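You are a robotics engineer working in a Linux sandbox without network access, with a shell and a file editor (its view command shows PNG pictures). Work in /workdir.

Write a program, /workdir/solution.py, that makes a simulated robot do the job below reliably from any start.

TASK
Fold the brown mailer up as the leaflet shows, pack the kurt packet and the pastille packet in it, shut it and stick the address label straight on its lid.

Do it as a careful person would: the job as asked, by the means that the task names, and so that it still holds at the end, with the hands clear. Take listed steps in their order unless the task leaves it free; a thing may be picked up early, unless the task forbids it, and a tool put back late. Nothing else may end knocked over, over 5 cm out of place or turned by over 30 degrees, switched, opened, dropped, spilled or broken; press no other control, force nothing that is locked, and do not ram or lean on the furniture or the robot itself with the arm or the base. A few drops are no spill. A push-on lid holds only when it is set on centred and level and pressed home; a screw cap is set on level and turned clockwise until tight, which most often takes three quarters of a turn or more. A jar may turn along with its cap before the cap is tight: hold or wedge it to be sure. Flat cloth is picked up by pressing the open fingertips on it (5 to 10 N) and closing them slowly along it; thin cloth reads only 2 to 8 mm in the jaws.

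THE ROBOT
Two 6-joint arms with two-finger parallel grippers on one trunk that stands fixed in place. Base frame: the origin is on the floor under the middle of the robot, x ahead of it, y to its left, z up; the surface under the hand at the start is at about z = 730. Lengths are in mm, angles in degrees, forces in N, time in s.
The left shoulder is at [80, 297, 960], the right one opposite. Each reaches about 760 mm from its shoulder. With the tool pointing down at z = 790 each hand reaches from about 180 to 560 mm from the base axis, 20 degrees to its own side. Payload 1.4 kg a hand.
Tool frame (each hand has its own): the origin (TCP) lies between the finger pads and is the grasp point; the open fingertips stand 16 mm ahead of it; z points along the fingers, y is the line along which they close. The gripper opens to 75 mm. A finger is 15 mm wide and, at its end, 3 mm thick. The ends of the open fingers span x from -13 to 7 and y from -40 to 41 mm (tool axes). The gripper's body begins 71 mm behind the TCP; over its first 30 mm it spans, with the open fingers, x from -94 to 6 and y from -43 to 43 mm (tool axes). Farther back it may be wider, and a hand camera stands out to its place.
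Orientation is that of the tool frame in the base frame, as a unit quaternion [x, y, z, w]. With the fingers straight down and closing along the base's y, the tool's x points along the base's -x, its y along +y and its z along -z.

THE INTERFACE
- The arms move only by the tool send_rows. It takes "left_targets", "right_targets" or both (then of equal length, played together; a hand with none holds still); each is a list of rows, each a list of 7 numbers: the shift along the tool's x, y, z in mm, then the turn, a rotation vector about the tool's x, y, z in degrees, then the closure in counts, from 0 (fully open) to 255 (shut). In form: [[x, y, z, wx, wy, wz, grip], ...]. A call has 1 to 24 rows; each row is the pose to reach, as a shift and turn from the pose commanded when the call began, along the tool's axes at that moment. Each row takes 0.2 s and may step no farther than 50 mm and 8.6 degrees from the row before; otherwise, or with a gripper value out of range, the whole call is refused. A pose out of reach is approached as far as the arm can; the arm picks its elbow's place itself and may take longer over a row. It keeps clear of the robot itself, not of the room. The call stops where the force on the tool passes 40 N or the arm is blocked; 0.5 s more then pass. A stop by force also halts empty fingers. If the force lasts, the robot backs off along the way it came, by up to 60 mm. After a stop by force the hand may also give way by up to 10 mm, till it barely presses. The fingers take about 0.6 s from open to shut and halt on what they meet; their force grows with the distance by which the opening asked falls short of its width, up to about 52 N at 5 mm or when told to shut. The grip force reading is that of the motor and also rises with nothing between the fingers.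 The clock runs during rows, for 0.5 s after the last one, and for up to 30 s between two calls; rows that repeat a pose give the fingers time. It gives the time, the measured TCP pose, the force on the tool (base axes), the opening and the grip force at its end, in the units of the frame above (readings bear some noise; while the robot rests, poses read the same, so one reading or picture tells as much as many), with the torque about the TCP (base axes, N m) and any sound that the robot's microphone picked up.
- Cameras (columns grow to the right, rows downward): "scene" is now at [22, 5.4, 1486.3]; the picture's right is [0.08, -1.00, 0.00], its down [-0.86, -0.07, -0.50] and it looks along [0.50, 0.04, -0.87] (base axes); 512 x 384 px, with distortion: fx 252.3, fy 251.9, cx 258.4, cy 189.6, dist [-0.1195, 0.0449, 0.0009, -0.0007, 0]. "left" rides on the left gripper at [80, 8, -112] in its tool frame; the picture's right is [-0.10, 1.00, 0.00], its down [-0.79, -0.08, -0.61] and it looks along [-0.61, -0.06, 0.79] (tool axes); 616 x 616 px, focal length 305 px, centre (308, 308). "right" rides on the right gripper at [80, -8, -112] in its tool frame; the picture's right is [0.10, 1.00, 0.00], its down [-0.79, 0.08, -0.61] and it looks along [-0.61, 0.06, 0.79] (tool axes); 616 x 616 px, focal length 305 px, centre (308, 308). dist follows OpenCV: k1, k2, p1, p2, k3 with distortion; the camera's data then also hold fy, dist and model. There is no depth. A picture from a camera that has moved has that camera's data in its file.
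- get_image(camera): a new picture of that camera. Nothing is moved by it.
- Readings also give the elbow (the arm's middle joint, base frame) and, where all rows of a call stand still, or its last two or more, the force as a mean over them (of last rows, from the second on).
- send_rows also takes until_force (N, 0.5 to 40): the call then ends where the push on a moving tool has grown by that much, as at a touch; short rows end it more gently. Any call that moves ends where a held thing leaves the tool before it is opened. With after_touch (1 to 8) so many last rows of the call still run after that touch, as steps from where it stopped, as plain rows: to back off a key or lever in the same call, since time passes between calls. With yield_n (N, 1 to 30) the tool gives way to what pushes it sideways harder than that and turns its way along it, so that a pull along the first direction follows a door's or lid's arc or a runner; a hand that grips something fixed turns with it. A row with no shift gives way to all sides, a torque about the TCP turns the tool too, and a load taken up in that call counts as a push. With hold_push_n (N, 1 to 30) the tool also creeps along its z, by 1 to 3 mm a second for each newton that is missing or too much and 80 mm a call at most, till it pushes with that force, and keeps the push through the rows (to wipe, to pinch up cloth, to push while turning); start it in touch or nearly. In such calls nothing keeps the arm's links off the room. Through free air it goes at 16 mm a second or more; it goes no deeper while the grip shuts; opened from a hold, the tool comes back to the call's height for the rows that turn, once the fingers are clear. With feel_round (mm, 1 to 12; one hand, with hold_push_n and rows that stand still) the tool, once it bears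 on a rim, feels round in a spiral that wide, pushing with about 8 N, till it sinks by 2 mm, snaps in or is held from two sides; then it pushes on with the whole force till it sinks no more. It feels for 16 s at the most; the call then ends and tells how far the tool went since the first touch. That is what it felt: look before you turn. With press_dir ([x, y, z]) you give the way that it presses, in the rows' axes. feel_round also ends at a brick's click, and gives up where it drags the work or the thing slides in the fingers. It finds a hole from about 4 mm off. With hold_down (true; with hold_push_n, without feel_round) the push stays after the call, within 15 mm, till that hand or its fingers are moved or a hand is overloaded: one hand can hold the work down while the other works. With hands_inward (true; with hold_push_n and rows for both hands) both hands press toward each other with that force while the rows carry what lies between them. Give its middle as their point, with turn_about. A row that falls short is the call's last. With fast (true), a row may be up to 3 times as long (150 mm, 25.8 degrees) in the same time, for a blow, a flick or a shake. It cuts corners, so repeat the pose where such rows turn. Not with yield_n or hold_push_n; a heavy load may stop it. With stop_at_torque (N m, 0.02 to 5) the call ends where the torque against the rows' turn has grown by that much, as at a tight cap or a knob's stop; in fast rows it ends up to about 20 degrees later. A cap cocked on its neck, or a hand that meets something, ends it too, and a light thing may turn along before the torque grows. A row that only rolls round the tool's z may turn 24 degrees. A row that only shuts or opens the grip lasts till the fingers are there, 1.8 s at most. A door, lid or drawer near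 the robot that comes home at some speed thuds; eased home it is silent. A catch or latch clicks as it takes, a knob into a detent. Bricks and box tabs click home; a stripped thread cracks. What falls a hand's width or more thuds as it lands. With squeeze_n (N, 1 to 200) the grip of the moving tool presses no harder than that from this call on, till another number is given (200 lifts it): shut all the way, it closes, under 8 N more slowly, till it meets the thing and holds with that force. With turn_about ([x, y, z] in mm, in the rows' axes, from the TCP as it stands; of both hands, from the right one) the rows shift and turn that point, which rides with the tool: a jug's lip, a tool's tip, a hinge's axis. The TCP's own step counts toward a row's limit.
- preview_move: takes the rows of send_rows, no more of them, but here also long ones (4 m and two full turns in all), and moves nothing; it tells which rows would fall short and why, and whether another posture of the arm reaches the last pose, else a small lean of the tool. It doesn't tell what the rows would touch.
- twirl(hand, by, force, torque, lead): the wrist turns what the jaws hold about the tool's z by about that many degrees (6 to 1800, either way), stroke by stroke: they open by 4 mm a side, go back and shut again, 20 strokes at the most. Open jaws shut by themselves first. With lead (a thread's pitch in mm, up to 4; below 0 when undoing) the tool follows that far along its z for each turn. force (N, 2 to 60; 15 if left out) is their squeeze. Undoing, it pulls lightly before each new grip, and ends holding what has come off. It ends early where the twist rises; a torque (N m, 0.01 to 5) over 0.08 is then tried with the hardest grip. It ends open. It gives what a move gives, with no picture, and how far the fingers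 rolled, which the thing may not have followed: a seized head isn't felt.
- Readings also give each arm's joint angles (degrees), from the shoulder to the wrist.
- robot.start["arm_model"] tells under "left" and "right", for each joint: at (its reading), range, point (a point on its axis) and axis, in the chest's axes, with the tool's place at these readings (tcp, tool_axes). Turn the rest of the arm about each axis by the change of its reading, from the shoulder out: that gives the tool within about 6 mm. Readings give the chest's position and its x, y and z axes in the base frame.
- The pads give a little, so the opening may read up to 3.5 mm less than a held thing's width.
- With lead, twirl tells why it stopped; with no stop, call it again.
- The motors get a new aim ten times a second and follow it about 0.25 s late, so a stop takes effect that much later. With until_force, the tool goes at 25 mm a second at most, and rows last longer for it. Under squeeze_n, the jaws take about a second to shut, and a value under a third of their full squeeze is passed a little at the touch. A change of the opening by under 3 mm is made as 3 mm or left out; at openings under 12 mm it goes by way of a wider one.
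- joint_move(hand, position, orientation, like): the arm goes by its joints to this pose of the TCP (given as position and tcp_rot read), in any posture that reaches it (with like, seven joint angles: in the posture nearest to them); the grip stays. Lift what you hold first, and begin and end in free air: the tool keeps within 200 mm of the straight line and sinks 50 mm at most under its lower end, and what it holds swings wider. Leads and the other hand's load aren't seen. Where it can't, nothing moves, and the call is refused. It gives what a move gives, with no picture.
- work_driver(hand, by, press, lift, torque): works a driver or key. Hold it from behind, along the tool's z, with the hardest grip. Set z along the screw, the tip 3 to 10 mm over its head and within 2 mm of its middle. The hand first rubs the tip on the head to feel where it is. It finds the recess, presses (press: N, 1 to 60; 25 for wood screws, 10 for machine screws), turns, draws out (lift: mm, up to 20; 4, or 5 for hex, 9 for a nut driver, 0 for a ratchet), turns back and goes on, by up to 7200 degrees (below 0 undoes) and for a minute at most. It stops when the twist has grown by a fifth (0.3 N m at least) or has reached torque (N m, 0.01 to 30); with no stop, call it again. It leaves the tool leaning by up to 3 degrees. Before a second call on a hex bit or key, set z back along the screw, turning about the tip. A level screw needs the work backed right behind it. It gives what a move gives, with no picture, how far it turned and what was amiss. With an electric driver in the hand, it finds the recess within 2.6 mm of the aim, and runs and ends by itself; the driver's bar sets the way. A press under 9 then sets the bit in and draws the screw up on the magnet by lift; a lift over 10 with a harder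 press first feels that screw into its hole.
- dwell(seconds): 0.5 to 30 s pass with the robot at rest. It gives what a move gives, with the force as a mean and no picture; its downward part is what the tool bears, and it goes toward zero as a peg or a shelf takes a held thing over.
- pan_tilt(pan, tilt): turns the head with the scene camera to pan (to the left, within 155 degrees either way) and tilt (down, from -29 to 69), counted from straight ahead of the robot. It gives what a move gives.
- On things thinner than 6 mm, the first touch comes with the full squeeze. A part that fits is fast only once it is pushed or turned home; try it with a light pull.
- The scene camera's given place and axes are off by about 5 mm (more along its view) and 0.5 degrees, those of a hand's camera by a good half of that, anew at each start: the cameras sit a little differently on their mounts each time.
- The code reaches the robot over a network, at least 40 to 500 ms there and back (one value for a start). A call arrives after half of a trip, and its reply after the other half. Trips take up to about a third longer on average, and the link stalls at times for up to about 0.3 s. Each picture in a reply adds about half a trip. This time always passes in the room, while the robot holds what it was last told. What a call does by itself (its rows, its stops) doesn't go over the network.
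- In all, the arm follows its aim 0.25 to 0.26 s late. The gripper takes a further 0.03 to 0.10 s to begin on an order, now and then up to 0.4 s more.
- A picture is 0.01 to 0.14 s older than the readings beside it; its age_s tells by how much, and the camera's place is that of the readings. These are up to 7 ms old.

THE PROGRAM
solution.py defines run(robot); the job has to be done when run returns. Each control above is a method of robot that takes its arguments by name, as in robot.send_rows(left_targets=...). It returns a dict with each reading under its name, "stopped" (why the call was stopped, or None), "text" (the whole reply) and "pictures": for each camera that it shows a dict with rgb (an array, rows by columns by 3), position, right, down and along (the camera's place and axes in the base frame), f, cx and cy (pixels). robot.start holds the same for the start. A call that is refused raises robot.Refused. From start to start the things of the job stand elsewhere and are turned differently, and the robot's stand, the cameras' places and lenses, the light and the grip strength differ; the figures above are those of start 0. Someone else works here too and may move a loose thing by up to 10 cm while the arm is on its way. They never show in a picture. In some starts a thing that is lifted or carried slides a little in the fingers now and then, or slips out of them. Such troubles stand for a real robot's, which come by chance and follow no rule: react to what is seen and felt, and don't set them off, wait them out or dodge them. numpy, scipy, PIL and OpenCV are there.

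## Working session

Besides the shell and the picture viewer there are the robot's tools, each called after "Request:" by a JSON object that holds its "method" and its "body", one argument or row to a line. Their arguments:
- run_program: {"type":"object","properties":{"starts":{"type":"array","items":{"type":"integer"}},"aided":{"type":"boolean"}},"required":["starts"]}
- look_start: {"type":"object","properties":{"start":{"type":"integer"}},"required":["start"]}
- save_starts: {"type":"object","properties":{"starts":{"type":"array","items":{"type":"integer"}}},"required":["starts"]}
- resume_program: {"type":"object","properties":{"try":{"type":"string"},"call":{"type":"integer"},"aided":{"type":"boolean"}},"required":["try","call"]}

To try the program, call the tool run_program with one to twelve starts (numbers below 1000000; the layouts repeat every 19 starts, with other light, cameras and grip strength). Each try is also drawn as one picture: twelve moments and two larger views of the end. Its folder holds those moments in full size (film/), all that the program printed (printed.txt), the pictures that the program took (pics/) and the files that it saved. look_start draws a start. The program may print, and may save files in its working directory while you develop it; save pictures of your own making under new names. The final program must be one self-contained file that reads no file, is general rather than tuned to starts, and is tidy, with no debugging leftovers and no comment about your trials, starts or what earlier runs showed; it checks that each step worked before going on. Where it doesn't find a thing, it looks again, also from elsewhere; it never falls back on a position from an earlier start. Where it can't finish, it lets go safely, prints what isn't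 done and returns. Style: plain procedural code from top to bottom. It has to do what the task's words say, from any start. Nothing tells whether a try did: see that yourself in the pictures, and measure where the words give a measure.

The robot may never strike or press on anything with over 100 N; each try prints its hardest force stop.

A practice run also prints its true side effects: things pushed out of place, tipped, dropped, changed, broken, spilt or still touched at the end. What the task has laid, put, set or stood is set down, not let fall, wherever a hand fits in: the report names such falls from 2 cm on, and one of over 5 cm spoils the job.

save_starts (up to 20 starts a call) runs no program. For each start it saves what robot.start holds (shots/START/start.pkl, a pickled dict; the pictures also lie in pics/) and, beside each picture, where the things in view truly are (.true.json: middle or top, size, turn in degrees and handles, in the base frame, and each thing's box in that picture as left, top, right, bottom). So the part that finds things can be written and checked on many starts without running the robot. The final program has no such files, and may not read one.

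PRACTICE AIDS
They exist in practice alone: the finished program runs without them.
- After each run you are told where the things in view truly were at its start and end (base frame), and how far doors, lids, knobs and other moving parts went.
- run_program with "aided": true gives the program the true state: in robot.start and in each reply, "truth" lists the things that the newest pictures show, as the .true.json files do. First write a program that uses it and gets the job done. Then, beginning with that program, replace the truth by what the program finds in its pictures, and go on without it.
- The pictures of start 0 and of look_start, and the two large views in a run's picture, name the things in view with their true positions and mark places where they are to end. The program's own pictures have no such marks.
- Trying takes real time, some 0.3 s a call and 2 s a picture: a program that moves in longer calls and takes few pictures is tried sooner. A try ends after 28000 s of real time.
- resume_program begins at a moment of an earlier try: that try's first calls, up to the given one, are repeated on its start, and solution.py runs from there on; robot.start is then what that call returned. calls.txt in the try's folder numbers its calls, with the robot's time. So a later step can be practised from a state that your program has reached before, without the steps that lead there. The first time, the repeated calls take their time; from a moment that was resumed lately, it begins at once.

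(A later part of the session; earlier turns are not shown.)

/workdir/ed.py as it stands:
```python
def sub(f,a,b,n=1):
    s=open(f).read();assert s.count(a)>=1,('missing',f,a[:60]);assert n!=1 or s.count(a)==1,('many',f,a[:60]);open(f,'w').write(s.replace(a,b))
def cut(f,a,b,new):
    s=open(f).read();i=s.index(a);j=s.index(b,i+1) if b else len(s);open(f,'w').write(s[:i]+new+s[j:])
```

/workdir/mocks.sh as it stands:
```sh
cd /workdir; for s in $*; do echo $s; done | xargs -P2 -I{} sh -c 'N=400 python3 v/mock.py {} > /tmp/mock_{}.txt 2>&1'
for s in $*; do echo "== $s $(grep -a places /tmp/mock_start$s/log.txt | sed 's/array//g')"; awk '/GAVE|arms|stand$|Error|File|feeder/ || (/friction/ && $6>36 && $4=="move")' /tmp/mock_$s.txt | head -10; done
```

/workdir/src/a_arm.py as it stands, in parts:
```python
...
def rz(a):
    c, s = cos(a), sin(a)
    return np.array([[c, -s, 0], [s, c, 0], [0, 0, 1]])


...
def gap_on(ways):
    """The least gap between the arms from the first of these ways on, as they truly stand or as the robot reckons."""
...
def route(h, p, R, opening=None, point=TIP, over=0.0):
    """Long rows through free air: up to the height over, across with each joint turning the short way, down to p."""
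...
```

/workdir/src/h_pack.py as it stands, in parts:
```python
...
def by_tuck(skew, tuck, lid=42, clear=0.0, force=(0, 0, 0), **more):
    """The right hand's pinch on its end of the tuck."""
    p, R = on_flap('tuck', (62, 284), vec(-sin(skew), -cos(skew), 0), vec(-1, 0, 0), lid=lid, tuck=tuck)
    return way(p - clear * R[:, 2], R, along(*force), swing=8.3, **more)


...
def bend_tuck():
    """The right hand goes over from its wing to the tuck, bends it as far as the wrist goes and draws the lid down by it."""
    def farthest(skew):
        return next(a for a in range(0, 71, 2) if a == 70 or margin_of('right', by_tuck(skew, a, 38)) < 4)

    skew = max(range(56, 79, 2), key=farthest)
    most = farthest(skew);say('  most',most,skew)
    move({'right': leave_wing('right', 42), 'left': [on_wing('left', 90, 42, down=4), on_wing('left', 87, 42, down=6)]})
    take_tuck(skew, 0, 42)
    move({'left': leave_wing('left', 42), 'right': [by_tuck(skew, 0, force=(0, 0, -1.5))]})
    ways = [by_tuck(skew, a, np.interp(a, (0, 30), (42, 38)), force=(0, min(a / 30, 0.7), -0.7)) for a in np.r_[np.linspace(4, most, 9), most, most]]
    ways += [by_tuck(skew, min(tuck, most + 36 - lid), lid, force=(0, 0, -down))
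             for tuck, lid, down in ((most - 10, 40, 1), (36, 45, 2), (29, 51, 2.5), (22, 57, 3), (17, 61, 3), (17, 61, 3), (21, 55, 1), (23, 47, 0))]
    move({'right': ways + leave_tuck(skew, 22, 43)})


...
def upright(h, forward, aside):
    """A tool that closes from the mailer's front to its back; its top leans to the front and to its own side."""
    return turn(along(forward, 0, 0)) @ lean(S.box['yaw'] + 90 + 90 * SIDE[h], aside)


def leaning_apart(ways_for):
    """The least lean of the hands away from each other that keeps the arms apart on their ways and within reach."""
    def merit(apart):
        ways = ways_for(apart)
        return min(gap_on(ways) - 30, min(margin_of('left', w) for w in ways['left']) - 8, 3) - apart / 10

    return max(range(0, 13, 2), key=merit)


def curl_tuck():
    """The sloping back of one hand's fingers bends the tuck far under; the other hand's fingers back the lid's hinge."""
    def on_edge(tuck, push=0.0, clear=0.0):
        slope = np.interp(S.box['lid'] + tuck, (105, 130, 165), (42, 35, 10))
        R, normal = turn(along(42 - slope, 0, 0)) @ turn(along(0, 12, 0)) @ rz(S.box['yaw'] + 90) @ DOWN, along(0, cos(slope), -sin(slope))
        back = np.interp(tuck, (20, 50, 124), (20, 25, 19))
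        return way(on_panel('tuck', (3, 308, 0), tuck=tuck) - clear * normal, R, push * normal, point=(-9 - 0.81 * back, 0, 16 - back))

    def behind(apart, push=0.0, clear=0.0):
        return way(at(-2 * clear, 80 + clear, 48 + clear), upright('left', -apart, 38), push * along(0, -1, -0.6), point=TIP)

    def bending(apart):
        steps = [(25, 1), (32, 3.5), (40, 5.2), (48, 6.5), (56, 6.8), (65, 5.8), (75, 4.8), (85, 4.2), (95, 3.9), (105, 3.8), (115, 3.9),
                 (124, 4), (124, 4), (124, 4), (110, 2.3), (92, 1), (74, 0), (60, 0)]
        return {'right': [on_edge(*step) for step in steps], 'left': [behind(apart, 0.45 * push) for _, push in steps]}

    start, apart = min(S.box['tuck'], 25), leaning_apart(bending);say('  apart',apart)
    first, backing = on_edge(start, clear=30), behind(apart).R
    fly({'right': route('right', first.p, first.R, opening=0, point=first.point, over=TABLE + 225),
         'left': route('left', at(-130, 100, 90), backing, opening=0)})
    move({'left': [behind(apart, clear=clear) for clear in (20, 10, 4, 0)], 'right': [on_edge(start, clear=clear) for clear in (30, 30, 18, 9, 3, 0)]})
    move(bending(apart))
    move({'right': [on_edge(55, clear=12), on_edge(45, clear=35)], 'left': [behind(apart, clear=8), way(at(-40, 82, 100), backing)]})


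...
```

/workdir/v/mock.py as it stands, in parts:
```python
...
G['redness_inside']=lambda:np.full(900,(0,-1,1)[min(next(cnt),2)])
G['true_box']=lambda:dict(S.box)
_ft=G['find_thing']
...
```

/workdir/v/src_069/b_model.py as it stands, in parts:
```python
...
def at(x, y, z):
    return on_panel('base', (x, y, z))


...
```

View /tmp/m.png

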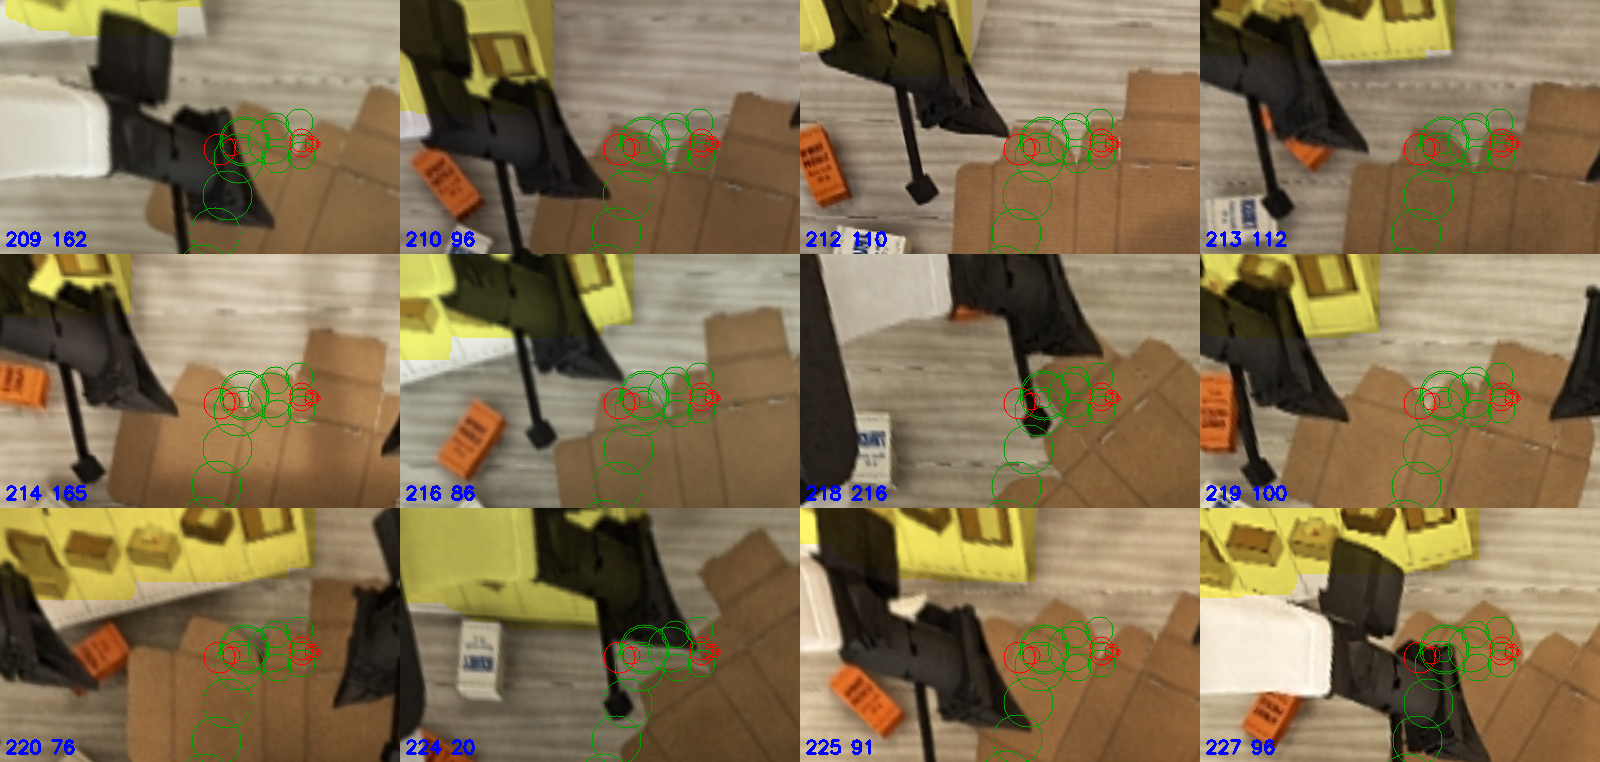

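```bash
cd /workdir; cat > /tmp/e5.py <<'EOF'
from ed import *
H='src/h_pack.py'
cut(H,"def leaning_apart(ways_for):","def curl_tuck():",'''def leaning_apart(ways_for):
    """The least turn of the hands away from each other that keeps the arms apart on their ways."""
    return next((apart for apart in range(0, 12, 2) if gap_on(ways_for(apart)) > 25), 12)


''')
sub(H,"upright('left', -apart, 38), push","upright('left', 0, 38) @ rz(-apart), push")
sub(H,"route('left', at(-130, 100, 90), backing","route('left', at(-120, 92, 92), backing")
sub(H,"at(-2 * clear, 80 + clear, 48 + clear)","at(-2 * clear, 80 + 0.7 * clear, 48 + clear)")
EOF
python3 /tmp/e5.py; sed -i "s/^G\['true_box'\]/G['label_shows']=lambda:True\nG['true_box']/" v/mock.py; sh mk.sh; T=30 python3 v/gaps.py | grep -v '^2.. $'; sh mocks.sh 0 15; tail -30 /tmp/mock_0.txt | cut -c1-150
```

```text
224 ('  apart', 0)
224 ('  apart', 2); tuck_in (26, 3, 9, 7)
225 ('  apart', 12); curl_tuck (27, 6, 9, 8)
225 ('  apart', 4); tuck_in (27, 3, 9, 7); tuck_in (22, 3, 9, 9)
227 ('  apart', 0); curl_tuck (24, 6, 9, 8)
227 ('  apart', 0); tuck_in (27, 2, 9, 9)
== 0 places [410. -15.  -4.] {'right': ([430.,  65., -90.]), 'left': ([430., -35., -90.])}
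  GRAZE feeder t53 cal gap 13 at [  88. -256.   85.]
  GRAZE feeder t56 cal gap 17 at [  89. -253.   87.]
== 15 places [400. -15.  -4.] {'right': ([430.,  50., -90.]), 'left': ([430., -35., -90.])}
beyond reach right [388.6 -22.  864.1] [ 15.7  50.6 135.2 -89.7  33.4  96.5]
beyond reach right [393.1 -22.  870.9] [ 15.5  49.2 134.7 -88.3  33.2  95.9]
beyond reach right [388.6 -22.  864.1] [ 15.7  50.6 135.2 -89.7  33.4  96.5]
beyond reach right [388.6 -22.  864.1] [ 15.7  50.6 135.2 -89.7  33.4  96.5]
GRAZE ---- done wings 404.3
  GRAZE friction t404 fly right 25 [42. 40. 57. 74. 81. 43.] curl_tuck
  GRAZE friction t404 fly left 29 [  8.  58.  52.  64.  52. -76.] curl_tuck
  GRAZE friction t408 move left 32 [ 16.  62.  48.  56.  54. -66.] curl_tuck
  GRAZE friction t408 move right 25 [40. 45. 57. 70. 81. 41.] curl_tuck
  GRAZE move t410 right curl_tuck [463.  40. -90.] -11 row 16 ball 10 tuck
  GRAZE friction t410 move right 24 [40. 44. 59. 68. 81. 41.] curl_tuck
  GRAZE friction t410 move left 28 [ 21.  62.  54.  47.  55. -60.] curl_tuck
  GRAZE friction t416 move left 29 [ 17.  57.  52.  58.  54. -65.] curl_tuck
  GRAZE friction t418 move left 29 [ 17.  57.  52.  58.  54. -65.] look
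  GRAZE friction t419 fly left 36 [ 17.  56.  44.  66.  54. -65.] tuck_in
  GRAZE friction t422 move left 25 [ 21.  50.  58.  57.  54. -64.] tuck_in
  GRAZE move t423 left tuck_in [463.  40. -90.] -7 row 12 ball 7 tuck
  GRAZE move t427 left tuck_in [463.  40. -90.] -11 row 3 ball 7 tuck
  GRAZE move t429 left press_home [463.  40. -90.] -19 row 2 ball 7 tuck
  GRAZE move t431 left press_home [463.  40. -90.] -18 row 2 ball 7 tuck
  GRAZE fly t433 left press_home [463.  40. -90.] -8 row 2 ball 3 tuck
GRAZE ---- done shut 437.1
  GRAZE friction t440 fly right 25 [-18.  44.  58.  84.  74.  -3.] take_label
  GRAZE move t458 right lay_label [463.  40. -90.] 0 row 6 ball 9 right outer
  GRAZE move t468 right lay_label [463.  40. -90.] 0 row 0 ball 9 right outer
  GRAZE friction t478 fly left 40 [30. 58. 41. 67. 97. 29.] press_label
  GRAZE friction t480 move left 28 [31. 57. 53. 57. 98. 30.] press_label
GRAZE ---- done label 494.8
GRAZE ---- done clear 497.9
mock ok: 498 s, 196 calls, 73 pictures
```

```bash
cd /workdir; python3 - <<'EOF'
from ed import *
sub('src/h_pack.py',"by_tuck(skew, min(tuck, most + 36 - lid), lid, force","by_tuck(skew, tuck, lid, force")
EOF
sh mk.sh; cp -r src v/src_070
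```

```text
(no output)
```

Request:
{"method": "run_program", "body": {
  "starts": [228,229,230,232,233,234,235,236,237,238,240,241],
  "aided": true
}}

```text
start 228: the program ran to its end; ended at 702 s after 394 calls; force stops 2, the hardest at 44 N; side effects: none; picture: runs/070_start228/film.png
truly, at the start (base frame, mm): brown mailer middle [418.0, 52.0, 731.0], turned -132.0 degrees; kurt packet middle [549.0, 519.0, 740.0], turned 119.0 degrees; brown mailer inside top [421.0, 49.0, 733.0], turned -132.0 degrees; pastille packet middle [305.0, 373.0, 739.0], turned 162.0 degrees; address label middle [431.0, -371.0, 805.0], turned -67.0 degrees; brown mailer right wall top middle [309.0, -71.0, 731.0], turned to 0.0 degrees (shut 90.0, open 0.0); brown mailer right inner wall middle [286.0, -97.0, 731.0], turned to 0.0 degrees (shut 90.0, open 0.0); brown mailer right outer wall middle [332.0, -45.0, 731.0], turned to 0.0 degrees (shut 90.0, open 0.0); brown mailer right front ear middle [265.0, 22.0, 731.0], turned to -0.0 degrees (shut 90.0, open 0.0); brown mailer left front ear middle [429.0, 207.0, 731.0], turned to -0.0 degrees (shut 90.0, open 0.0); brown mailer right back ear middle [406.0, -103.0, 731.0], turned to 0.0 degrees (shut 90.0, open 0.0); brown mailer front wall middle [347.0, 115.0, 731.0], turned to 0.0 degrees (shut 90.0, open 0.0); brown mailer left wall top middle [527.0, 175.0, 731.0], turned to 0.0 degrees (shut 90.0, open 0.0); brown mailer left outer wall middle [504.0, 149.0, 731.0], turned to 0.0 degrees (shut 90.0, open 0.0); brown mailer left inner wall middle [550.0, 201.0, 731.0], turned to 0.0 degrees (shut 90.0, open 0.0); brown mailer back wall middle [490.0, -11.0, 731.0], turned to -0.0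 degrees (shut 90.0, open 0.0)
truly, at the end (base frame, mm): address label middle [492.0, 35.0, 794.0], turned -77.0 degrees; brown mailer lid middle [487.0, 41.0, 792.0], turned to 91.1 degrees (shut 90.0, open 0.0); brown mailer back wall middle [548.0, 55.0, 763.0], turned to 91.0 degrees (shut 90.0, open 0.0); brown mailer left wall top middle [464.0, 133.0, 795.0], turned to 87.2 degrees (shut 90.0, open 0.0); brown mailer right wall top middle [508.0, -52.0, 794.0], turned to 91.5 degrees (shut 90.0, open 0.0); brown mailer left lid wing middle [466.0, 126.0, 769.0], turned to 89.0 degrees (shut 90.0, open 0.0); brown mailer tuck flap middle [427.0, 27.0, 762.0], turned to 88.4 degrees (shut 90.0, open 0.0); brown mailer front wall middle [424.0, 26.0, 763.0], turned to 89.3 degrees (shut 90.0, open 0.0); brown mailer left inner wall middle [465.0, 130.0, 764.0], turned to 92.2 degrees (shut 90.0, open 0.0); brown mailer left outer wall middle [464.0, 137.0, 763.0], turned to 89.6 degrees (shut 90.0, open 0.0); brown mailer right inner wall middle [507.0, -48.0, 763.0], turned to 87.8 degrees (shut 90.0, open 0.0); brown mailer right outer wall middle [509.0, -55.0, 763.0], turned to 89.6 degrees (shut 90.0, open 0.0); label feeder middle [462.0, -358.0, 767.0], turned -67.0 degrees
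truly, parts that move: brown mailer right wall top turns from 90 (shut) to 0 (open) degrees: 0 at the start, -2.3 to 92.5 on the way, 91.5 at the end; brown mailer right inner wall turns from 90 (shut) to 0 (open) degrees: 0 at the start, -4.3 to 107.8 on the way, 87.8 at the end; brown mailer right outer wall turns from 90 (shut) to 0 (open) degrees: 0 at the start, -0.2 to 90.5 on the way, 89.6 at the end; brown mailer right front ear turns from 90 (shut) to 0 (open) degrees: -0 at the start, -1.1 to 91.5 on the way, 89.6 at the end; brown mailer left front ear turns from 90 (shut) to 0 (open) degrees: -0 at the start, -1.1 to 90.1 on the way, 89.6 at the end; brown mailer right back ear turns from 90 (shut) to 0 (open) degrees: 0 at the start, 0 to 92 on the way, 89.6 at the end; brown mailer front wall turns from 90 (shut) to 0 (open) degrees: 0 at the start, 0 to 92.6 on the way, 89.3 at the end; brown mailer left wall top turns from 90 (shut) to 0 (open) degrees: 0 at the start, 0 to 91.6 on the way, 87.2 at the end

start 229: the program ran to its end; ended at 633 s after 373 calls; force stops 0; side effects: none; picture: runs/070_start229/film.png
truly, at the start (base frame, mm): brown mailer middle [367.0, 29.0, 731.0], turned -131.0 degrees; kurt packet middle [306.0, 308.0, 740.0], turned -124.0 degrees; brown mailer inside top [370.0, 26.0, 733.0], turned -131.0 degrees; pastille packet middle [486.0, 340.0, 739.0], turned -49.0 degrees; address label middle [361.0, -331.0, 805.0], turned -74.0 degrees; brown mailer right outer wall middle [282.0, -69.0, 731.0], turned to 0.0 degrees (shut 90.0, open 0.0); brown mailer left front ear middle [377.0, 184.0, 731.0], turned to -0.0 degrees (shut 90.0, open 0.0); brown mailer right back ear middle [358.0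, -126.0, 731.0], turned to 0.0 degrees (shut 90.0, open 0.0); brown mailer right wall top middle [259.0, -96.0, 731.0], turned to 0.0 degrees (shut 90.0, open 0.0); brown mailer right inner wall middle [237.0, -122.0, 731.0], turned to 0.0 degrees (shut 90.0, open 0.0); brown mailer back wall middle [440.0, -34.0, 731.0], turned to -0.0 degrees (shut 90.0, open 0.0); brown mailer right front ear middle [215.0, -3.0, 731.0], turned to -0.0 degrees (shut 90.0, open 0.0); brown mailer front wall middle [296.0, 91.0, 731.0], turned to 0.0 degrees (shut 90.0, open 0.0); brown mailer left outer wall middle [453.0, 127.0, 731.0], turned to 0.0 degrees (shut 90.0, open 0.0); brown mailer right lid wing middle [439.0, -180.0, 731.0], turned to 0.0 degrees (shut 90.0, open 0.0); brown mailer left wall top middle [476.0, 153.0, 731.0], turned to 0.0 degrees (shut 90.0, open 0.0)
truly, at the end (base frame, mm): kurt packet middle [358.0, 423.0, 740.0], turned -116.0 degrees; address label middle [500.0, 51.0, 794.0], turned -78.0 degrees; label feeder middle [393.0, -323.0, 767.0], turned -74.0 degrees
truly, parts that move: brown mailer right outer wall turns from 90 (shut) to 0 (open) degrees: 0 at the start, -0.2 to 90.4 on the way, 89.6 at the end; brown mailer left front ear turns from 90 (shut) to 0 (open) degrees: -0 at the start, -1.2 to 90 on the way, 89.6 at the end; brown mailer right back ear turns from 90 (shut) to 0 (open) degrees: 0 at the start, 0 to 92.2 on the way, 89.6 at the end; brown mailer right wall top turns from 90 (shut) to 0 (open) degrees: 0 at the start, 0 to 98.2 on the way, 92.1 at the end; brown mailer right inner wall turns from 90 (shut) to 0 (open) degrees: 0 at the start, -0.1 to 103.6 on the way, 87.2 at the end; brown mailer back wall turns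 from 90 (shut) to 0 (open) degrees: -0 at the start, -0 to 91.2 on the way, 90.9 at the end; brown mailer right front ear turns from 90 (shut) to 0 (open) degrees: -0 at the start, -1.2 to 90 on the way, 89.6 at the end; brown mailer front wall turns from 90 (shut) to 0 (open) degrees: 0 at the start, 0 to 95 on the way, 89.3 at the end

start 230: the program ran to its end; ended at 473 s after 231 calls; force stops 0; side effects: none; picture: runs/070_start230/film.png
truly, at the start (base frame, mm): brown mailer middle [423.0, -63.0, 731.0], turned -121.0 degrees; kurt packet middle [258.0, 208.0, 740.0], turned -116.0 degrees; brown mailer inside top [427.0, -65.0, 733.0], turned -121.0 degrees; pastille packet middle [389.0, 219.0, 739.0], turned 174.0 degrees; address label middle [325.0, -392.0, 805.0], turned -61.0 degrees; brown mailer right front ear middle [279.0, -120.0, 731.0], turned to -0.0 degrees (shut 90.0, open 0.0); brown mailer right outer wall middle [356.0, -174.0, 731.0], turned to 0.0 degrees (shut 90.0, open 0.0); brown mailer right wall top middle [338.0, -204.0, 731.0], turned to 0.0 degrees (shut 90.0, open 0.0); brown mailer right inner wall middle [320.0, -233.0, 731.0], turned to 0.0 degrees (shut 90.0, open 0.0); brown mailer front wall middle [342.0, -14.0, 731.0], turned to 0.0 degrees (shut 90.0, open 0.0); brown mailer left front ear middle [407.0, 92.0, 731.0], turned to -0.0 degrees (shut 90.0, open 0.0); brown mailer right back ear middle [440.0, -217.0, 731.0], turned to 0.0 degrees (shut 90.0, open 0.0); brown mailer back wall middle [505.0, -112.0, 731.0], turned to -0.0 degrees (shut 90.0, open 0.0); label feeder middle [354.0, -376.0, 767.0], turned -61.0 degrees; brown mailer left outer wall middle [490.0, 48.0,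 731.0], turned to 0.0 degrees (shut 90.0, open 0.0); brown mailer left wall top middle [508.0, 78.0, 731.0], turned to 0.0 degrees (shut 90.0, open 0.0)
truly, at the end (base frame, mm): brown mailer middle [434.0, -147.0, 771.0], turned -93.0 degrees; kurt packet middle [281.0, 522.0, 740.0], turned -109.0 degrees; brown mailer inside top [438.0, -147.0, 770.0], turned -93.0 degrees; pastille packet middle [391.0, 434.0, 739.0], turned 111.0 degrees; brown mailer left wall top middle [467.0, 1.0, 804.0], turned to -35.2 degrees (shut 90.0, open 0.0); brown mailer front wall middle [392.0, -145.0, 841.0], turned to 65.3 degrees (shut 90.0, open 0.0); brown mailer left inner wall middle [454.0, 27.0, 787.0], turned to -50.4 degrees (shut 90.0, open 0.0); brown mailer left front ear middle [424.0, -50.0, 834.0], turned to 86.1 degrees (shut 90.0, open 0.0); brown mailer left outer wall middle [453.0, -25.0, 787.0], turned to 40.5 degrees (shut 90.0, open 0.0); brown mailer left back ear middle [519.0, -53.0, 760.0], turned to 83.6 degrees (shut 90.0, open 0.0); brown mailer right front ear middle [415.0, -243.0, 834.0], turned to 85.9 degrees (shut 90.0, open 0.0); brown mailer left lid wing middle [616.0, -45.0, 732.0], turned to 0.9 degrees (shut 90.0, open 0.0); brown mailer back wall middle [516.0, -151.0, 732.0], turned to 39.1 degrees (shut 90.0, open 0.0); brown mailer right outer wall middle [441.0, -270.0, 787.0], turned to 40.4 degrees (shut 90.0, open 0.0); brown mailer right back ear middle [510.0, -248.0, 760.0], turned to 85.9 degrees (shut 90.0, open 0.0); brown mailer lid middle [610.0, -155.0, 732.0], turned to -0.8 degrees (shut 90.0, open 0.0)
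truly, parts that move: brown mailer right front ear turns from 90 (shut) to 0 (open) degrees: -0 at the start, -1 to 94.6 on the way, 85.9 at the end; brown mailer right outer wall turns from 90 (shut) to 0 (open) degrees: 0 at the start, -0.3 to 41 on the way, 40.4 at the end; brown mailer right wall top turns from 90 (shut) to 0 (open) degrees: 0 at the start, 0 to 1.3 on the way, 0.7 at the end; brown mailer right inner wall turns from 90 (shut) to 0 (open) degrees: 0 at the start, 0 to 1.4 on the way, 0.7 at the end; brown mailer front wall turns from 90 (shut) to 0 (open) degrees: 0 at the start, 0 to 94.5 on the way, 65.3 at the end; brown mailer left front ear turns from 90 (shut) to 0 (open) degrees: -0 at the start, -1 to 90.6 on the way, 86.1 at the end; brown mailer right back ear turns from 90 (shut) to 0 (open) degrees: 0 at the start, 0 to 95 on the way, 85.9 at the end; brown mailer back wall turns from 90 (shut) to 0 (open) degrees: -0 at the start, -0 to 92.1 on the way, 39.1 at the end

start 232: the program ran to its end; ended at 463 s after 264 calls; force stops 1, the hardest at 44 N; side effects: pastille packet was let fall 3 cm into its place; picture: runs/070_start232/film.png
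truly, at the start (base frame, mm): brown mailer middle [339.0, 92.0, 731.0], turned -81.0 degrees; kurt packet middle [417.0, 338.0, 740.0], turned -174.0 degrees; brown mailer inside top [343.0, 93.0, 733.0], turned -81.0 degrees; pastille packet middle [569.0, 345.0, 739.0], turned -27.0 degrees; address label middle [384.0, -403.0, 805.0], turned -77.0 degrees; brown mailer right wall top middle [365.0, -70.0, 731.0], turned to 0.0 degrees (shut 90.0, open 0.0); brown mailer right inner wall middle [370.0, -104.0, 731.0], turned to 0.0 degrees (shut 90.0, open 0.0); brown mailer right front ear middle [265.0, -44.0, 731.0], turned to -0.0 degrees (shut 90.0, open 0.0); brown mailer right outer wall middle [359.0, -36.0, 731.0], turned to 0.0 degrees (shut 90.0, open 0.0); brown mailer right back ear middle [451.0, -15.0, 731.0], turned to 0.0 degrees (shut 90.0, open 0.0); brown mailer front wall middle [245.0, 78.0, 731.0], turned to 0.0 degrees (shut 90.0, open 0.0); brown mailer back wall middle [433.0, 107.0, 731.0], turned to -0.0 degrees (shut 90.0, open 0.0); brown mailer right lid wing middle [545.0, 13.0, 731.0], turned to 0.0 degrees (shut 90.0, open 0.0); brown mailer lid middle [526.0, 122.0, 731.0], turned to -0.0 degrees (shut 90.0, open 0.0); brown mailer left front ear middle [227.0, 200.0, 731.0], turned to -0.0 degrees (shut 90.0, open 0.0); brown mailer left inner wall middle [308.0, 289.0, 731.0], turned to 0.0 degrees (shut 90.0, open 0.0)
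truly, at the end (base frame, mm): brown mailer middle [422.0, 48.0, 731.0], turned -89.0 degrees; kurt packet middle [425.0, 74.0, 743.0], turned 89.0 degrees; pastille packet middle [407.0, 61.0, 783.0], turned -90.0 degrees; brown mailer right wall top middle [423.0, -47.0, 794.0], turned to 92.0 degrees (shut 90.0, open 0.0); brown mailer right front ear middle [387.0, -48.0, 762.0], turned to 89.6 degrees (shut 90.0, open 0.0); brown mailer right inner wall middle [423.0, -43.0, 763.0], turned to 87.4 degrees (shut 90.0, open 0.0); brown mailer right outer wall middle [423.0, -51.0, 763.0], turned to 89.6 degrees (shut 90.0, open 0.0); brown mailer lid middle [489.0, 49.0, 857.0], turned to -0.8 degrees (shut 90.0, open 0.0); brown mailer right lid wing middle [489.0, -62.0, 858.0], turned to 2.2 degrees (shut 90.0, open 0.0); brown mailer front wall middle [357.0, 47.0, 763.0], turned to 89.1 degrees (shut 90.0, open 0.0); brown mailer left wall top middle [420.0, 143.0, 795.0], turned to 77.9 degrees (shut 90.0, open 0.0); brown mailer tuck flap middle [492.0, 49.0, 947.0], turned to -0.8 degrees (shut 90.0, open 0.0); brown mailer left inner wall middle [420.0, 139.0, 765.0], turned to 101.3 degrees (shut 90.0, open 0.0); brown mailer left lid wing middle [487.0, 159.0, 858.0], turned to 0.3 degrees (shut 90.0, open 0.0); brown mailer left outer wall middle [420.0, 146.0, 763.0], turned to 89.7 degrees (shut 90.0, open 0.0); brown mailer back wall middle [486.0, 49.0, 763.0], turned to 89.1 degrees (shut 90.0, open 0.0)
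truly, parts that move: brown mailer right wall top turns from 90 (shut) to 0 (open) degrees: 0 at the start, 0 to 93 on the way, 92 at the end; brown mailer right inner wall turns from 90 (shut) to 0 (open) degrees: 0 at the start, 0 to 104.5 on the way, 87.4 at the end; brown mailer right front ear turns from 90 (shut) to 0 (open) degrees: -0 at the start, -0.9 to 90 on the way, 89.6 at the end; brown mailer right outer wall turns from 90 (shut) to 0 (open) degrees: 0 at the start, -0.2 to 90.4 on the way, 89.6 at the end; brown mailer right back ear turns from 90 (shut) to 0 (open) degrees: 0 at the start, 0 to 92 on the way, 89.6 at the end; brown mailer front wall turns from 90 (shut) to 0 (open) degrees: 0 at the start, 0 to 94.8 on the way, 89.1 at the end; brown mailer back wall turns from 90 (shut) to 0 (open) degrees: -0 at the start, -0 to 89.1 on the way, 89.1 at the end; brown mailer right lid wing turns from 90 (shut) to 0 (open) degrees: 0 at the start, 0 to 2.2 on the way, 2.2 at the end

start 233: the program ran to its end; ended at 477 s after 255 calls; force stops 0; side effects: none; picture: runs/070_start233/film.png
truly, at the start (base frame, mm): brown mailer middle [429.0, 91.0, 731.0], turned -55.0 degrees; kurt packet middle [376.0, 366.0, 740.0], turned 24.0 degrees; brown mailer inside top [432.0, 94.0, 733.0], turned -55.0 degrees; pastille packet middle [571.0, 498.0, 739.0], turned 169.0 degrees; address label middle [495.0, -280.0, 805.0], turned -128.0 degrees; brown mailer front wall middle [351.0, 36.0, 731.0], turned to 0.0 degrees (shut 90.0, open 0.0); brown mailer left inner wall middle [314.0, 254.0, 731.0], turned to 0.0 degrees (shut 90.0, open 0.0); brown mailer left wall top middle [334.0, 226.0, 731.0], turned to 0.0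 degrees (shut 90.0, open 0.0); brown mailer left outer wall middle [354.0, 198.0, 731.0], turned to 0.0 degrees (shut 90.0, open 0.0); brown mailer right front ear middle [423.0, -64.0, 731.0], turned to -0.0 degrees (shut 90.0, open 0.0); brown mailer left front ear middle [280.0, 138.0, 731.0], turned to -0.0 degrees (shut 90.0, open 0.0); brown mailer left back ear middle [435.0, 247.0, 731.0], turned to 0.0 degrees (shut 90.0, open 0.0); brown mailer right outer wall middle [503.0, -15.0, 731.0], turned to 0.0 degrees (shut 90.0, open 0.0); brown mailer left lid wing middle [521.0, 291.0, 731.0], turned to 0.0 degrees (shut 90.0, open 0.0); brown mailer right wall top middle [524.0, -44.0, 731.0], turned to 0.0 degrees (shut 90.0, open 0.0); brown mailer back wall middle [507.0, 146.0, 731.0], turned to -0.0 degrees (shut 90.0, open 0.0)
truly, at the end (base frame, mm): brown mailer middle [463.0, -54.0, 734.0], turned -91.0 degrees; brown mailer inside top [467.0, -54.0, 736.0], turned -91.0 degrees; address label middle [495.0, -280.0, 805.0], turned -128.0 degrees; brown mailer right inner wall middle [463.0, -220.0, 809.0], turned to 0.7 degrees (shut 90.0, open 0.0); brown mailer right front ear middle [412.0, -150.0, 776.0], turned to 87.3 degrees (shut 90.0, open 0.0); brown mailer left front ear middle [415.0, 43.0, 776.0], turned to 86.6 degrees (shut 90.0, open 0.0); brown mailer right wall top middle [462.0, -198.0, 783.0], turned to 1.2 degrees (shut 90.0, open 0.0); brown mailer left wall top middle [468.0, 98.0, 772.0], turned to -41.1 degrees (shut 90.0, open 0.0); brown mailer right outer wall middle [462.0, -174.0, 757.0], turned to 47.1 degrees (shut 90.0, open 0.0); brown mailer left outer wall middle [466.0, 69.0, 753.0], turned to 37.0 degrees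 (shut 90.0, open 0.0); brown mailer left back ear middle [532.0, 41.0, 773.0], turned to 85.8 degrees (shut 90.0, open 0.0); brown mailer right back ear middle [529.0, -154.0, 773.0], turned to 83.1 degrees (shut 90.0, open 0.0); brown mailer front wall middle [387.0, -53.0, 766.0], turned to 64.4 degrees (shut 90.0, open 0.0); brown mailer left inner wall middle [467.0, 127.0, 755.0], turned to -27.9 degrees (shut 90.0, open 0.0); brown mailer back wall middle [551.0, -56.0, 753.0], turned to 44.0 degrees (shut 90.0, open 0.0); brown mailer left lid wing middle [624.0, 53.0, 816.0], turned to -1.4 degrees (shut 90.0, open 0.0)
truly, parts that move: brown mailer front wall turns from 90 (shut) to 0 (open) degrees: 0 at the start, 0 to 92.8 on the way, 64.4 at the end; brown mailer left inner wall turns from 90 (shut) to 0 (open) degrees: 0 at the start, -60.4 to 1.4 on the way, -27.9 at the end; brown mailer left wall top turns from 90 (shut) to 0 (open) degrees: 0 at the start, -101.8 to 1.3 on the way, -41.1 at the end; brown mailer left outer wall turns from 90 (shut) to 0 (open) degrees: 0 at the start, 0 to 90.4 on the way, 37 at the end; brown mailer right front ear turns from 90 (shut) to 0 (open) degrees: -0 at the start, -1.4 to 92.6 on the way, 87.3 at the end; brown mailer left front ear turns from 90 (shut) to 0 (open) degrees: -0 at the start, -1.4 to 92.4 on the way, 86.6 at the end; brown mailer left back ear turns from 90 (shut) to 0 (open) degrees: 0 at the start, 0 to 92.5 on the way, 85.8 at the end; brown mailer right outer wall turns from 90 (shut) to 0 (open) degrees: 0 at the start, -0.1 to 53.4 on the way, 47.1 at the end

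start 234: the program ran to its end; ended at 627 s after 360 calls; force stops 0; side effects: none; picture: runs/070_start234/film.png
truly, at the start (base frame, mm): brown mailer middle [487.0, -114.0, 731.0], turned -131.0 degrees; kurt packet middle [380.0, 340.0, 740.0], turned 95.0 degrees; brown mailer inside top [490.0, -116.0, 733.0], turned -131.0 degrees; pastille packet middle [507.0, 196.0, 739.0], turned 40.0 degrees; address label middle [553.0, -481.0, 805.0], turned -81.0 degrees; brown mailer right front ear middle [335.0, -146.0, 731.0], turned to -0.0 degrees (shut 90.0, open 0.0); brown mailer right wall top middle [380.0, -238.0, 731.0], turned to 0.0 degrees (shut 90.0, open 0.0); brown mailer right outer wall middle [402.0, -212.0, 731.0], turned to 0.0 degrees (shut 90.0, open 0.0); brown mailer right inner wall middle [357.0, -264.0, 731.0], turned to 0.0 degrees (shut 90.0, open 0.0); brown mailer right back ear middle [478.0, -269.0, 731.0], turned to 0.0 degrees (shut 90.0, open 0.0); brown mailer front wall middle [415.0, -51.0, 731.0], turned to 0.0 degrees (shut 90.0, open 0.0); brown mailer left front ear middle [497.0, 41.0, 731.0], turned to -0.0 degrees (shut 90.0, open 0.0); brown mailer back wall middle [560.0, -176.0, 731.0], turned to -0.0 degrees (shut 90.0, open 0.0); brown mailer right lid wing middle [559.0, -322.0, 731.0], turned to 0.0 degrees (shut 90.0, open 0.0); brown mailer left outer wall middle [572.0, -15.0, 731.0], turned to 0.0 degrees (shut 90.0, open 0.0); brown mailer left wall top middle [595.0, 11.0, 731.0], turned to 0.0 degrees (shut 90.0, open 0.0)
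truly, at the end (base frame, mm): brown mailer middle [514.0, 62.0, 731.0], turned -54.0 degrees; kurt packet middle [497.0, 84.0, 743.0], turned 125.0 degrees; address label middle [553.0, -481.0, 805.0], turned -81.0 degrees; brown mailer lid middle [516.0, 63.0, 809.0], turned to 75.6 degrees (shut 90.0, open 0.0); brown mailer back wall middle [565.0, 100.0, 763.0], turned to 91.2 degrees (shut 90.0, open 0.0); brown mailer tuck flap middle [451.0, 15.0, 804.0], turned to 56.5 degrees (shut 90.0, open 0.0); brown mailer left wall top middle [458.0, 139.0, 795.0], turned to 77.1 degrees (shut 90.0, open 0.0); brown mailer left lid wing middle [458.0, 130.0, 786.0], turned to 88.7 degrees (shut 90.0, open 0.0); brown mailer left back ear middle [486.0, 159.0, 761.0], turned to 89.6 degrees (shut 90.0, open 0.0); brown mailer front wall middle [463.0, 24.0, 763.0], turned to 90.9 degrees (shut 90.0, open 0.0); brown mailer left inner wall middle [460.0, 136.0, 765.0], turned to 102.1 degrees (shut 90.0, open 0.0); brown mailer left outer wall middle [456.0, 141.0, 763.0], turned to 89.7 degrees (shut 90.0, open 0.0); brown mailer right wall top middle [571.0, -14.0, 794.0], turned to 91.6 degrees (shut 90.0, open 0.0); brown mailer right outer wall middle [573.0, -17.0, 763.0], turned to 89.6 degrees (shut 90.0, open 0.0); leaflet middle [829.0, 272.0, 863.0], turned -88.0 degrees
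truly, parts that move: brown mailer right front ear turns from 90 (shut) to 0 (open) degrees: -0 at the start, -1 to 90 on the way, 89.6 at the end; brown mailer right wall top turns from 90 (shut) to 0 (open) degrees: 0 at the start, 0 to 96.6 on the way, 91.6 at the end; brown mailer right outer wall turns from 90 (shut) to 0 (open) degrees: 0 at the start, -0.4 to 90.4 on the way, 89.6 at the end; brown mailer right inner wall turns from 90 (shut) to 0 (open) degrees: 0 at the start, 0 to 107.2 on the way, 87.7 at the end; brown mailer right back ear turns from 90 (shut) to 0 (open) degrees: 0 at the start, 0 to 92.6 on the way, 89.6 at the end; brown mailer front wall turns from 90 (shut) to 0 (open) degrees: 0 at the start, 0 to 94.4 on the way, 90.9 at the end; brown mailer left front ear turns from 90 (shut) to 0 (open) degrees: -0 at the start, -1 to 90 on the way, 89.6 at the end; brown mailer back wall turns from 90 (shut) to 0 (open) degrees: -0 at the start, -0.1 to 91.2 on the way, 91.2 at the end

start 235: the program ran to its end; ended at 464 s after 240 calls; force stops 2, the hardest at 40 N; side effects: none; picture: runs/070_start235/film.png
truly, at the start (base frame, mm): brown mailer middle [516.0, -15.0, 731.0], turned 89.0 degrees; kurt packet middle [331.0, 389.0, 740.0], turned 134.0 degrees; brown mailer inside top [512.0, -15.0, 733.0], turned 89.0 degrees; pastille packet middle [338.0, 219.0, 739.0], turned -111.0 degrees; address label middle [314.0, -317.0, 805.0], turned -108.0 degrees; brown mailer left lid wing middle [323.0, -121.0, 731.0], turned to 0.0 degrees (shut 90.0, open 0.0); brown mailer left back ear middle [419.0, -137.0, 731.0], turned to 0.0 degrees (shut 90.0, open 0.0); label feeder middle [346.0, -328.0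, 767.0], turned -108.0 degrees; brown mailer left outer wall middle [513.0, -145.0, 731.0], turned to 0.0 degrees (shut 90.0, open 0.0); brown mailer left wall top middle [512.0, -180.0, 731.0], turned to 0.0 degrees (shut 90.0, open 0.0); brown mailer lid middle [326.0, -11.0, 731.0], turned to -0.0 degrees (shut 90.0, open 0.0); brown mailer back wall middle [420.0, -13.0, 731.0], turned to -0.0 degrees (shut 90.0, open 0.0); brown mailer left inner wall middle [511.0, -214.0, 731.0], turned to 0.0 degrees (shut 90.0, open 0.0); brown mailer right lid wing middle [328.0, 100.0, 731.0], turned to 0.0 degrees (shut 90.0, open 0.0); brown mailer tuck flap middle [236.0, -9.0, 731.0], turned to -0.0 degrees (shut 90.0, open 0.0); brown mailer right back ear middle [425.0, 111.0, 731.0], turned to 0.0 degrees (shut 90.0, open 0.0)
truly, at the end (base frame, mm): brown mailer middle [575.0, -38.0, 760.0], turned -25.0 degrees; kurt packet middle [331.0, 389.0, 740.0], turned 134.0 degrees; brown mailer inside top [577.0, -34.0, 759.0], turned -25.0 degrees; address label middle [314.0, -317.0, 805.0], turned -108.0 degrees; brown mailer left front ear middle [476.0, -21.0, 817.0], turned to 86.5 degrees (shut 90.0, open 0.0); brown mailer left back ear middle [520.0, 84.0, 760.0], turned to 75.6 degrees (shut 90.0, open 0.0); brown mailer left outer wall middle [460.0, 20.0, 767.0], turned to 14.0 degrees (shut 90.0, open 0.0); brown mailer left wall top middle [431.0, 38.0, 775.0], turned to 12.1 degrees (shut 90.0, open 0.0); brown mailer left inner wall middle [406.0, 57.0, 789.0], turned to 0.6 degrees (shut 90.0, open 0.0); brown mailer left lid wing middle [554.0, 175.0, 732.0], turned to -0.0 degrees (shut 90.0, open 0.0); brown mailer tuck flap middle [692.0, 209.0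, 732.0], turned to -0.4 degrees (shut 90.0, open 0.0); brown mailer front wall middle [551.0, -88.0, 820.0], turned to 66.9 degrees (shut 90.0, open 0.0); brown mailer back wall middle [613.0, 42.0, 732.0], turned to 27.5 degrees (shut 90.0, open 0.0); brown mailer lid middle [653.0, 127.0, 732.0], turned to -1.4 degrees (shut 90.0, open 0.0); brown mailer right front ear middle [651.0, -104.0, 817.0], turned to 85.9 degrees (shut 90.0, open 0.0); brown mailer right back ear middle [700.0, -1.0, 761.0], turned to 84.3 degrees (shut 90.0, open 0.0)
truly, parts that move: brown mailer left lid wing turns from 90 (shut) to 0 (open) degrees: 0 at the start, -1.4 to 0.6 on the way, -0 at the end; brown mailer left back ear turns from 90 (shut) to 0 (open) degrees: 0 at the start, 0 to 101.3 on the way, 75.6 at the end; brown mailer left outer wall turns from 90 (shut) to 0 (open) degrees: 0 at the start, -0.2 to 90.8 on the way, 14 at the end; brown mailer left wall top turns from 90 (shut) to 0 (open) degrees: 0 at the start, -5 to 32.5 on the way, 12.1 at the end; brown mailer lid turns from 90 (shut) to 0 (open) degrees: -0 at the start, -2.4 to 26.5 on the way, -1.4 at the end; brown mailer back wall turns from 90 (shut) to 0 (open) degrees: -0 at the start, -0 to 92.1 on the way, 27.5 at the end; brown mailer left inner wall turns from 90 (shut) to 0 (open) degrees: 0 at the start, -5.9 to 9.6 on the way, 0.6 at the end; brown mailer right lid wing turns from 90 (shut) to 0 (open) degrees: 0 at the start, 0 to 0.2 on the way, 0.2 at the end

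start 236: the program ran to its end; ended at 492 s after 263 calls; force stops 2, the hardest at 44 N; side effects: kp box left side is still touched; kp box left inner is still touched; picture: runs/070_start236/film.png
truly, at the start (base frame, mm): brown mailer middle [452.0, -290.0, 731.0], turned 11.0 degrees; kurt packet middle [418.0, 138.0, 740.0], turned 93.0 degrees; brown mailer inside top [452.0, -286.0, 733.0], turned 11.0 degrees; pastille packet middle [546.0, 114.0, 739.0], turned 90.0 degrees; address label middle [448.0, -530.0, 805.0], turned -114.0 degrees; brown mailer left wall top middle [290.0, -320.0, 731.0], turned to 0.0 degrees (shut 90.0, open 0.0); brown mailer left inner wall middle [257.0, -327.0, 731.0], turned to 0.0 degrees (shut 90.0, open 0.0); brown mailer left outer wall middle [325.0, -314.0, 731.0], turned to 0.0 degrees (shut 90.0, open 0.0); brown mailer left back ear middle [313.0, -220.0, 731.0], turned to 0.0 degrees (shut 90.0, open 0.0); brown mailer left front ear middle [348.0, -405.0, 731.0], turned to -0.0 degrees (shut 90.0, open 0.0); brown mailer left lid wing middle [308.0, -123.0, 731.0], turned to 0.0 degrees (shut 90.0, open 0.0); brown mailer tuck flap middle [400.0, -15.0, 731.0], turned to -0.0 degrees (shut 90.0, open 0.0); brown mailer lid middle [417.0, -104.0, 731.0], turned to -0.0 degrees (shut 90.0, open 0.0); brown mailer back wall middle [435.0, -196.0, 731.0], turned to -0.0 degrees (shut 90.0, open 0.0); brown mailer front wall middle [470.0, -383.0, 731.0], turned to 0.0 degrees (shut 90.0, open 0.0); brown mailer right lid wing middle [526.0, -82.0, 731.0], turned to 0.0 degrees (shut 90.0, open 0.0)
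truly, at the end (base frame, mm): brown mailer middle [152.0, 427.0, 957.0], turned -82.0 degrees; kurt packet middle [445.0, 399.0, 740.0], turned 88.0 degrees; pastille packet middle [561.0, 323.0, 739.0], turned 89.0 degrees; address label middle [448.0, -530.0, 805.0], turned -114.0 degrees; brown mailer left outer wall middle [164.0, 516.0, 1010.0], turned to 89.4 degrees (shut 90.0, open 0.0); brown mailer left inner wall middle [172.0, 498.0, 1010.0], turned to 112.2 degrees (shut 90.0, open 0.0); brown mailer left wall top middle [189.0, 509.0, 1032.0], turned to 42.8 degrees (shut 90.0, open 0.0); brown mailer left front ear middle [140.0, 499.0, 1038.0], turned to 89.5 degrees (shut 90.0, open 0.0); brown mailer back wall middle [221.0, 446.0, 931.0], turned to 81.0 degrees (shut 90.0, open 0.0); brown mailer left lid wing middle [287.0, 543.0, 1017.0], turned to -1.0 degrees (shut 90.0, open 0.0); brown mailer front wall middle [130.0, 401.0, 1024.0], turned to 81.1 degrees (shut 90.0, open 0.0); brown mailer lid middle [300.0, 439.0, 980.0], turned to -0.9 degrees (shut 90.0, open 0.0); brown mailer right back ear middle [217.0, 345.0, 920.0], turned to 85.3 degrees (shut 90.0, open 0.0); brown mailer right front ear middle [164.0, 317.0, 975.0], turned to 81.5 degrees (shut 90.0, open 0.0); brown mailer right outer wall middle [182.0, 309.0, 929.0], turned to 35.5 degrees (shut 90.0, open 0.0); brown mailer tuck flap middle [377.0, 433.0, 1028.0], turned to -0.4 degrees (shut 90.0, open 0.0)
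truly, parts that move: brown mailer left wall top turns from 90 (shut) to 0 (open) degrees: 0 at the start, 0 to 49.7 on the way, 42.8 at the end; brown mailer left inner wall turns from 90 (shut) to 0 (open) degrees: 0 at the start, -0.1 to 125.6 on the way, 112.2 at the end; brown mailer left outer wall turns from 90 (shut) to 0 (open) degrees: 0 at the start, -0.3 to 90.8 on the way, 89.4 at the end; brown mailer left back ear turns from 90 (shut) to 0 (open) degrees: 0 at the start, 0 to 105.5 on the way, 89.5 at the end; brown mailer left front ear turns from 90 (shut) to 0 (open) degrees: -0 at the start, -1.1 to 93 on the way, 89.5 at the end; brown mailer left lid wing turns from 90 (shut) to 0 (open) degrees: 0 at the start, -6.1 to 0.5 on the way, -1 at the end; brown mailer tuck flap turns from 90 (shut) to 0 (open) degrees: -0 at the start, -0.7 to 7.1 on the way, -0.4 at the end; brown mailer lid turns from 90 (shut) to 0 (open) degrees: -0 at the start, -1.5 to 23.6 on the way, -0.9 at the end

start 237: the program ran to its end; ended at 532 s after 274 calls; force stops 0; side effects: none; picture: runs/070_start237/film.png
truly, at the start (base frame, mm): brown mailer middle [459.0, -32.0, 731.0], turned 139.0 degrees; kurt packet middle [446.0, 298.0, 740.0], turned -68.0 degrees; brown mailer inside top [456.0, -35.0, 733.0], turned 139.0 degrees; pastille packet middle [685.0, 240.0, 739.0], turned 7.0 degrees; address label middle [534.0, -424.0, 805.0], turned -60.0 degrees; brown mailer lid middle [334.0, -175.0, 731.0], turned to -0.0 degrees (shut 90.0, open 0.0); brown mailer right lid wing middle [250.0, -103.0, 731.0], turned to 0.0 degrees (shut 90.0, open 0.0); brown mailer back wall middle [396.0, -104.0, 731.0], turned to -0.0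 degrees (shut 90.0, open 0.0); brown mailer tuck flap middle [275.0, -243.0, 731.0], turned to -0.0 degrees (shut 90.0, open 0.0); brown mailer right back ear middle [304.0, -22.0, 731.0], turned to 0.0 degrees (shut 90.0, open 0.0); brown mailer right inner wall middle [309.0, 99.0, 731.0], turned to 0.0 degrees (shut 90.0, open 0.0); brown mailer right wall top middle [335.0, 76.0, 731.0], turned to 0.0 degrees (shut 90.0, open 0.0); brown mailer left lid wing middle [417.0, -249.0, 731.0], turned to 0.0 degrees (shut 90.0, open 0.0); brown mailer right outer wall middle [361.0, 53.0, 731.0], turned to 0.0 degrees (shut 90.0, open 0.0); brown mailer right front ear middle [428.0, 120.0, 731.0], turned to -0.0 degrees (shut 90.0, open 0.0); brown mailer left back ear middle [490.0, -184.0, 731.0], turned to 0.0 degrees (shut 90.0, open 0.0)
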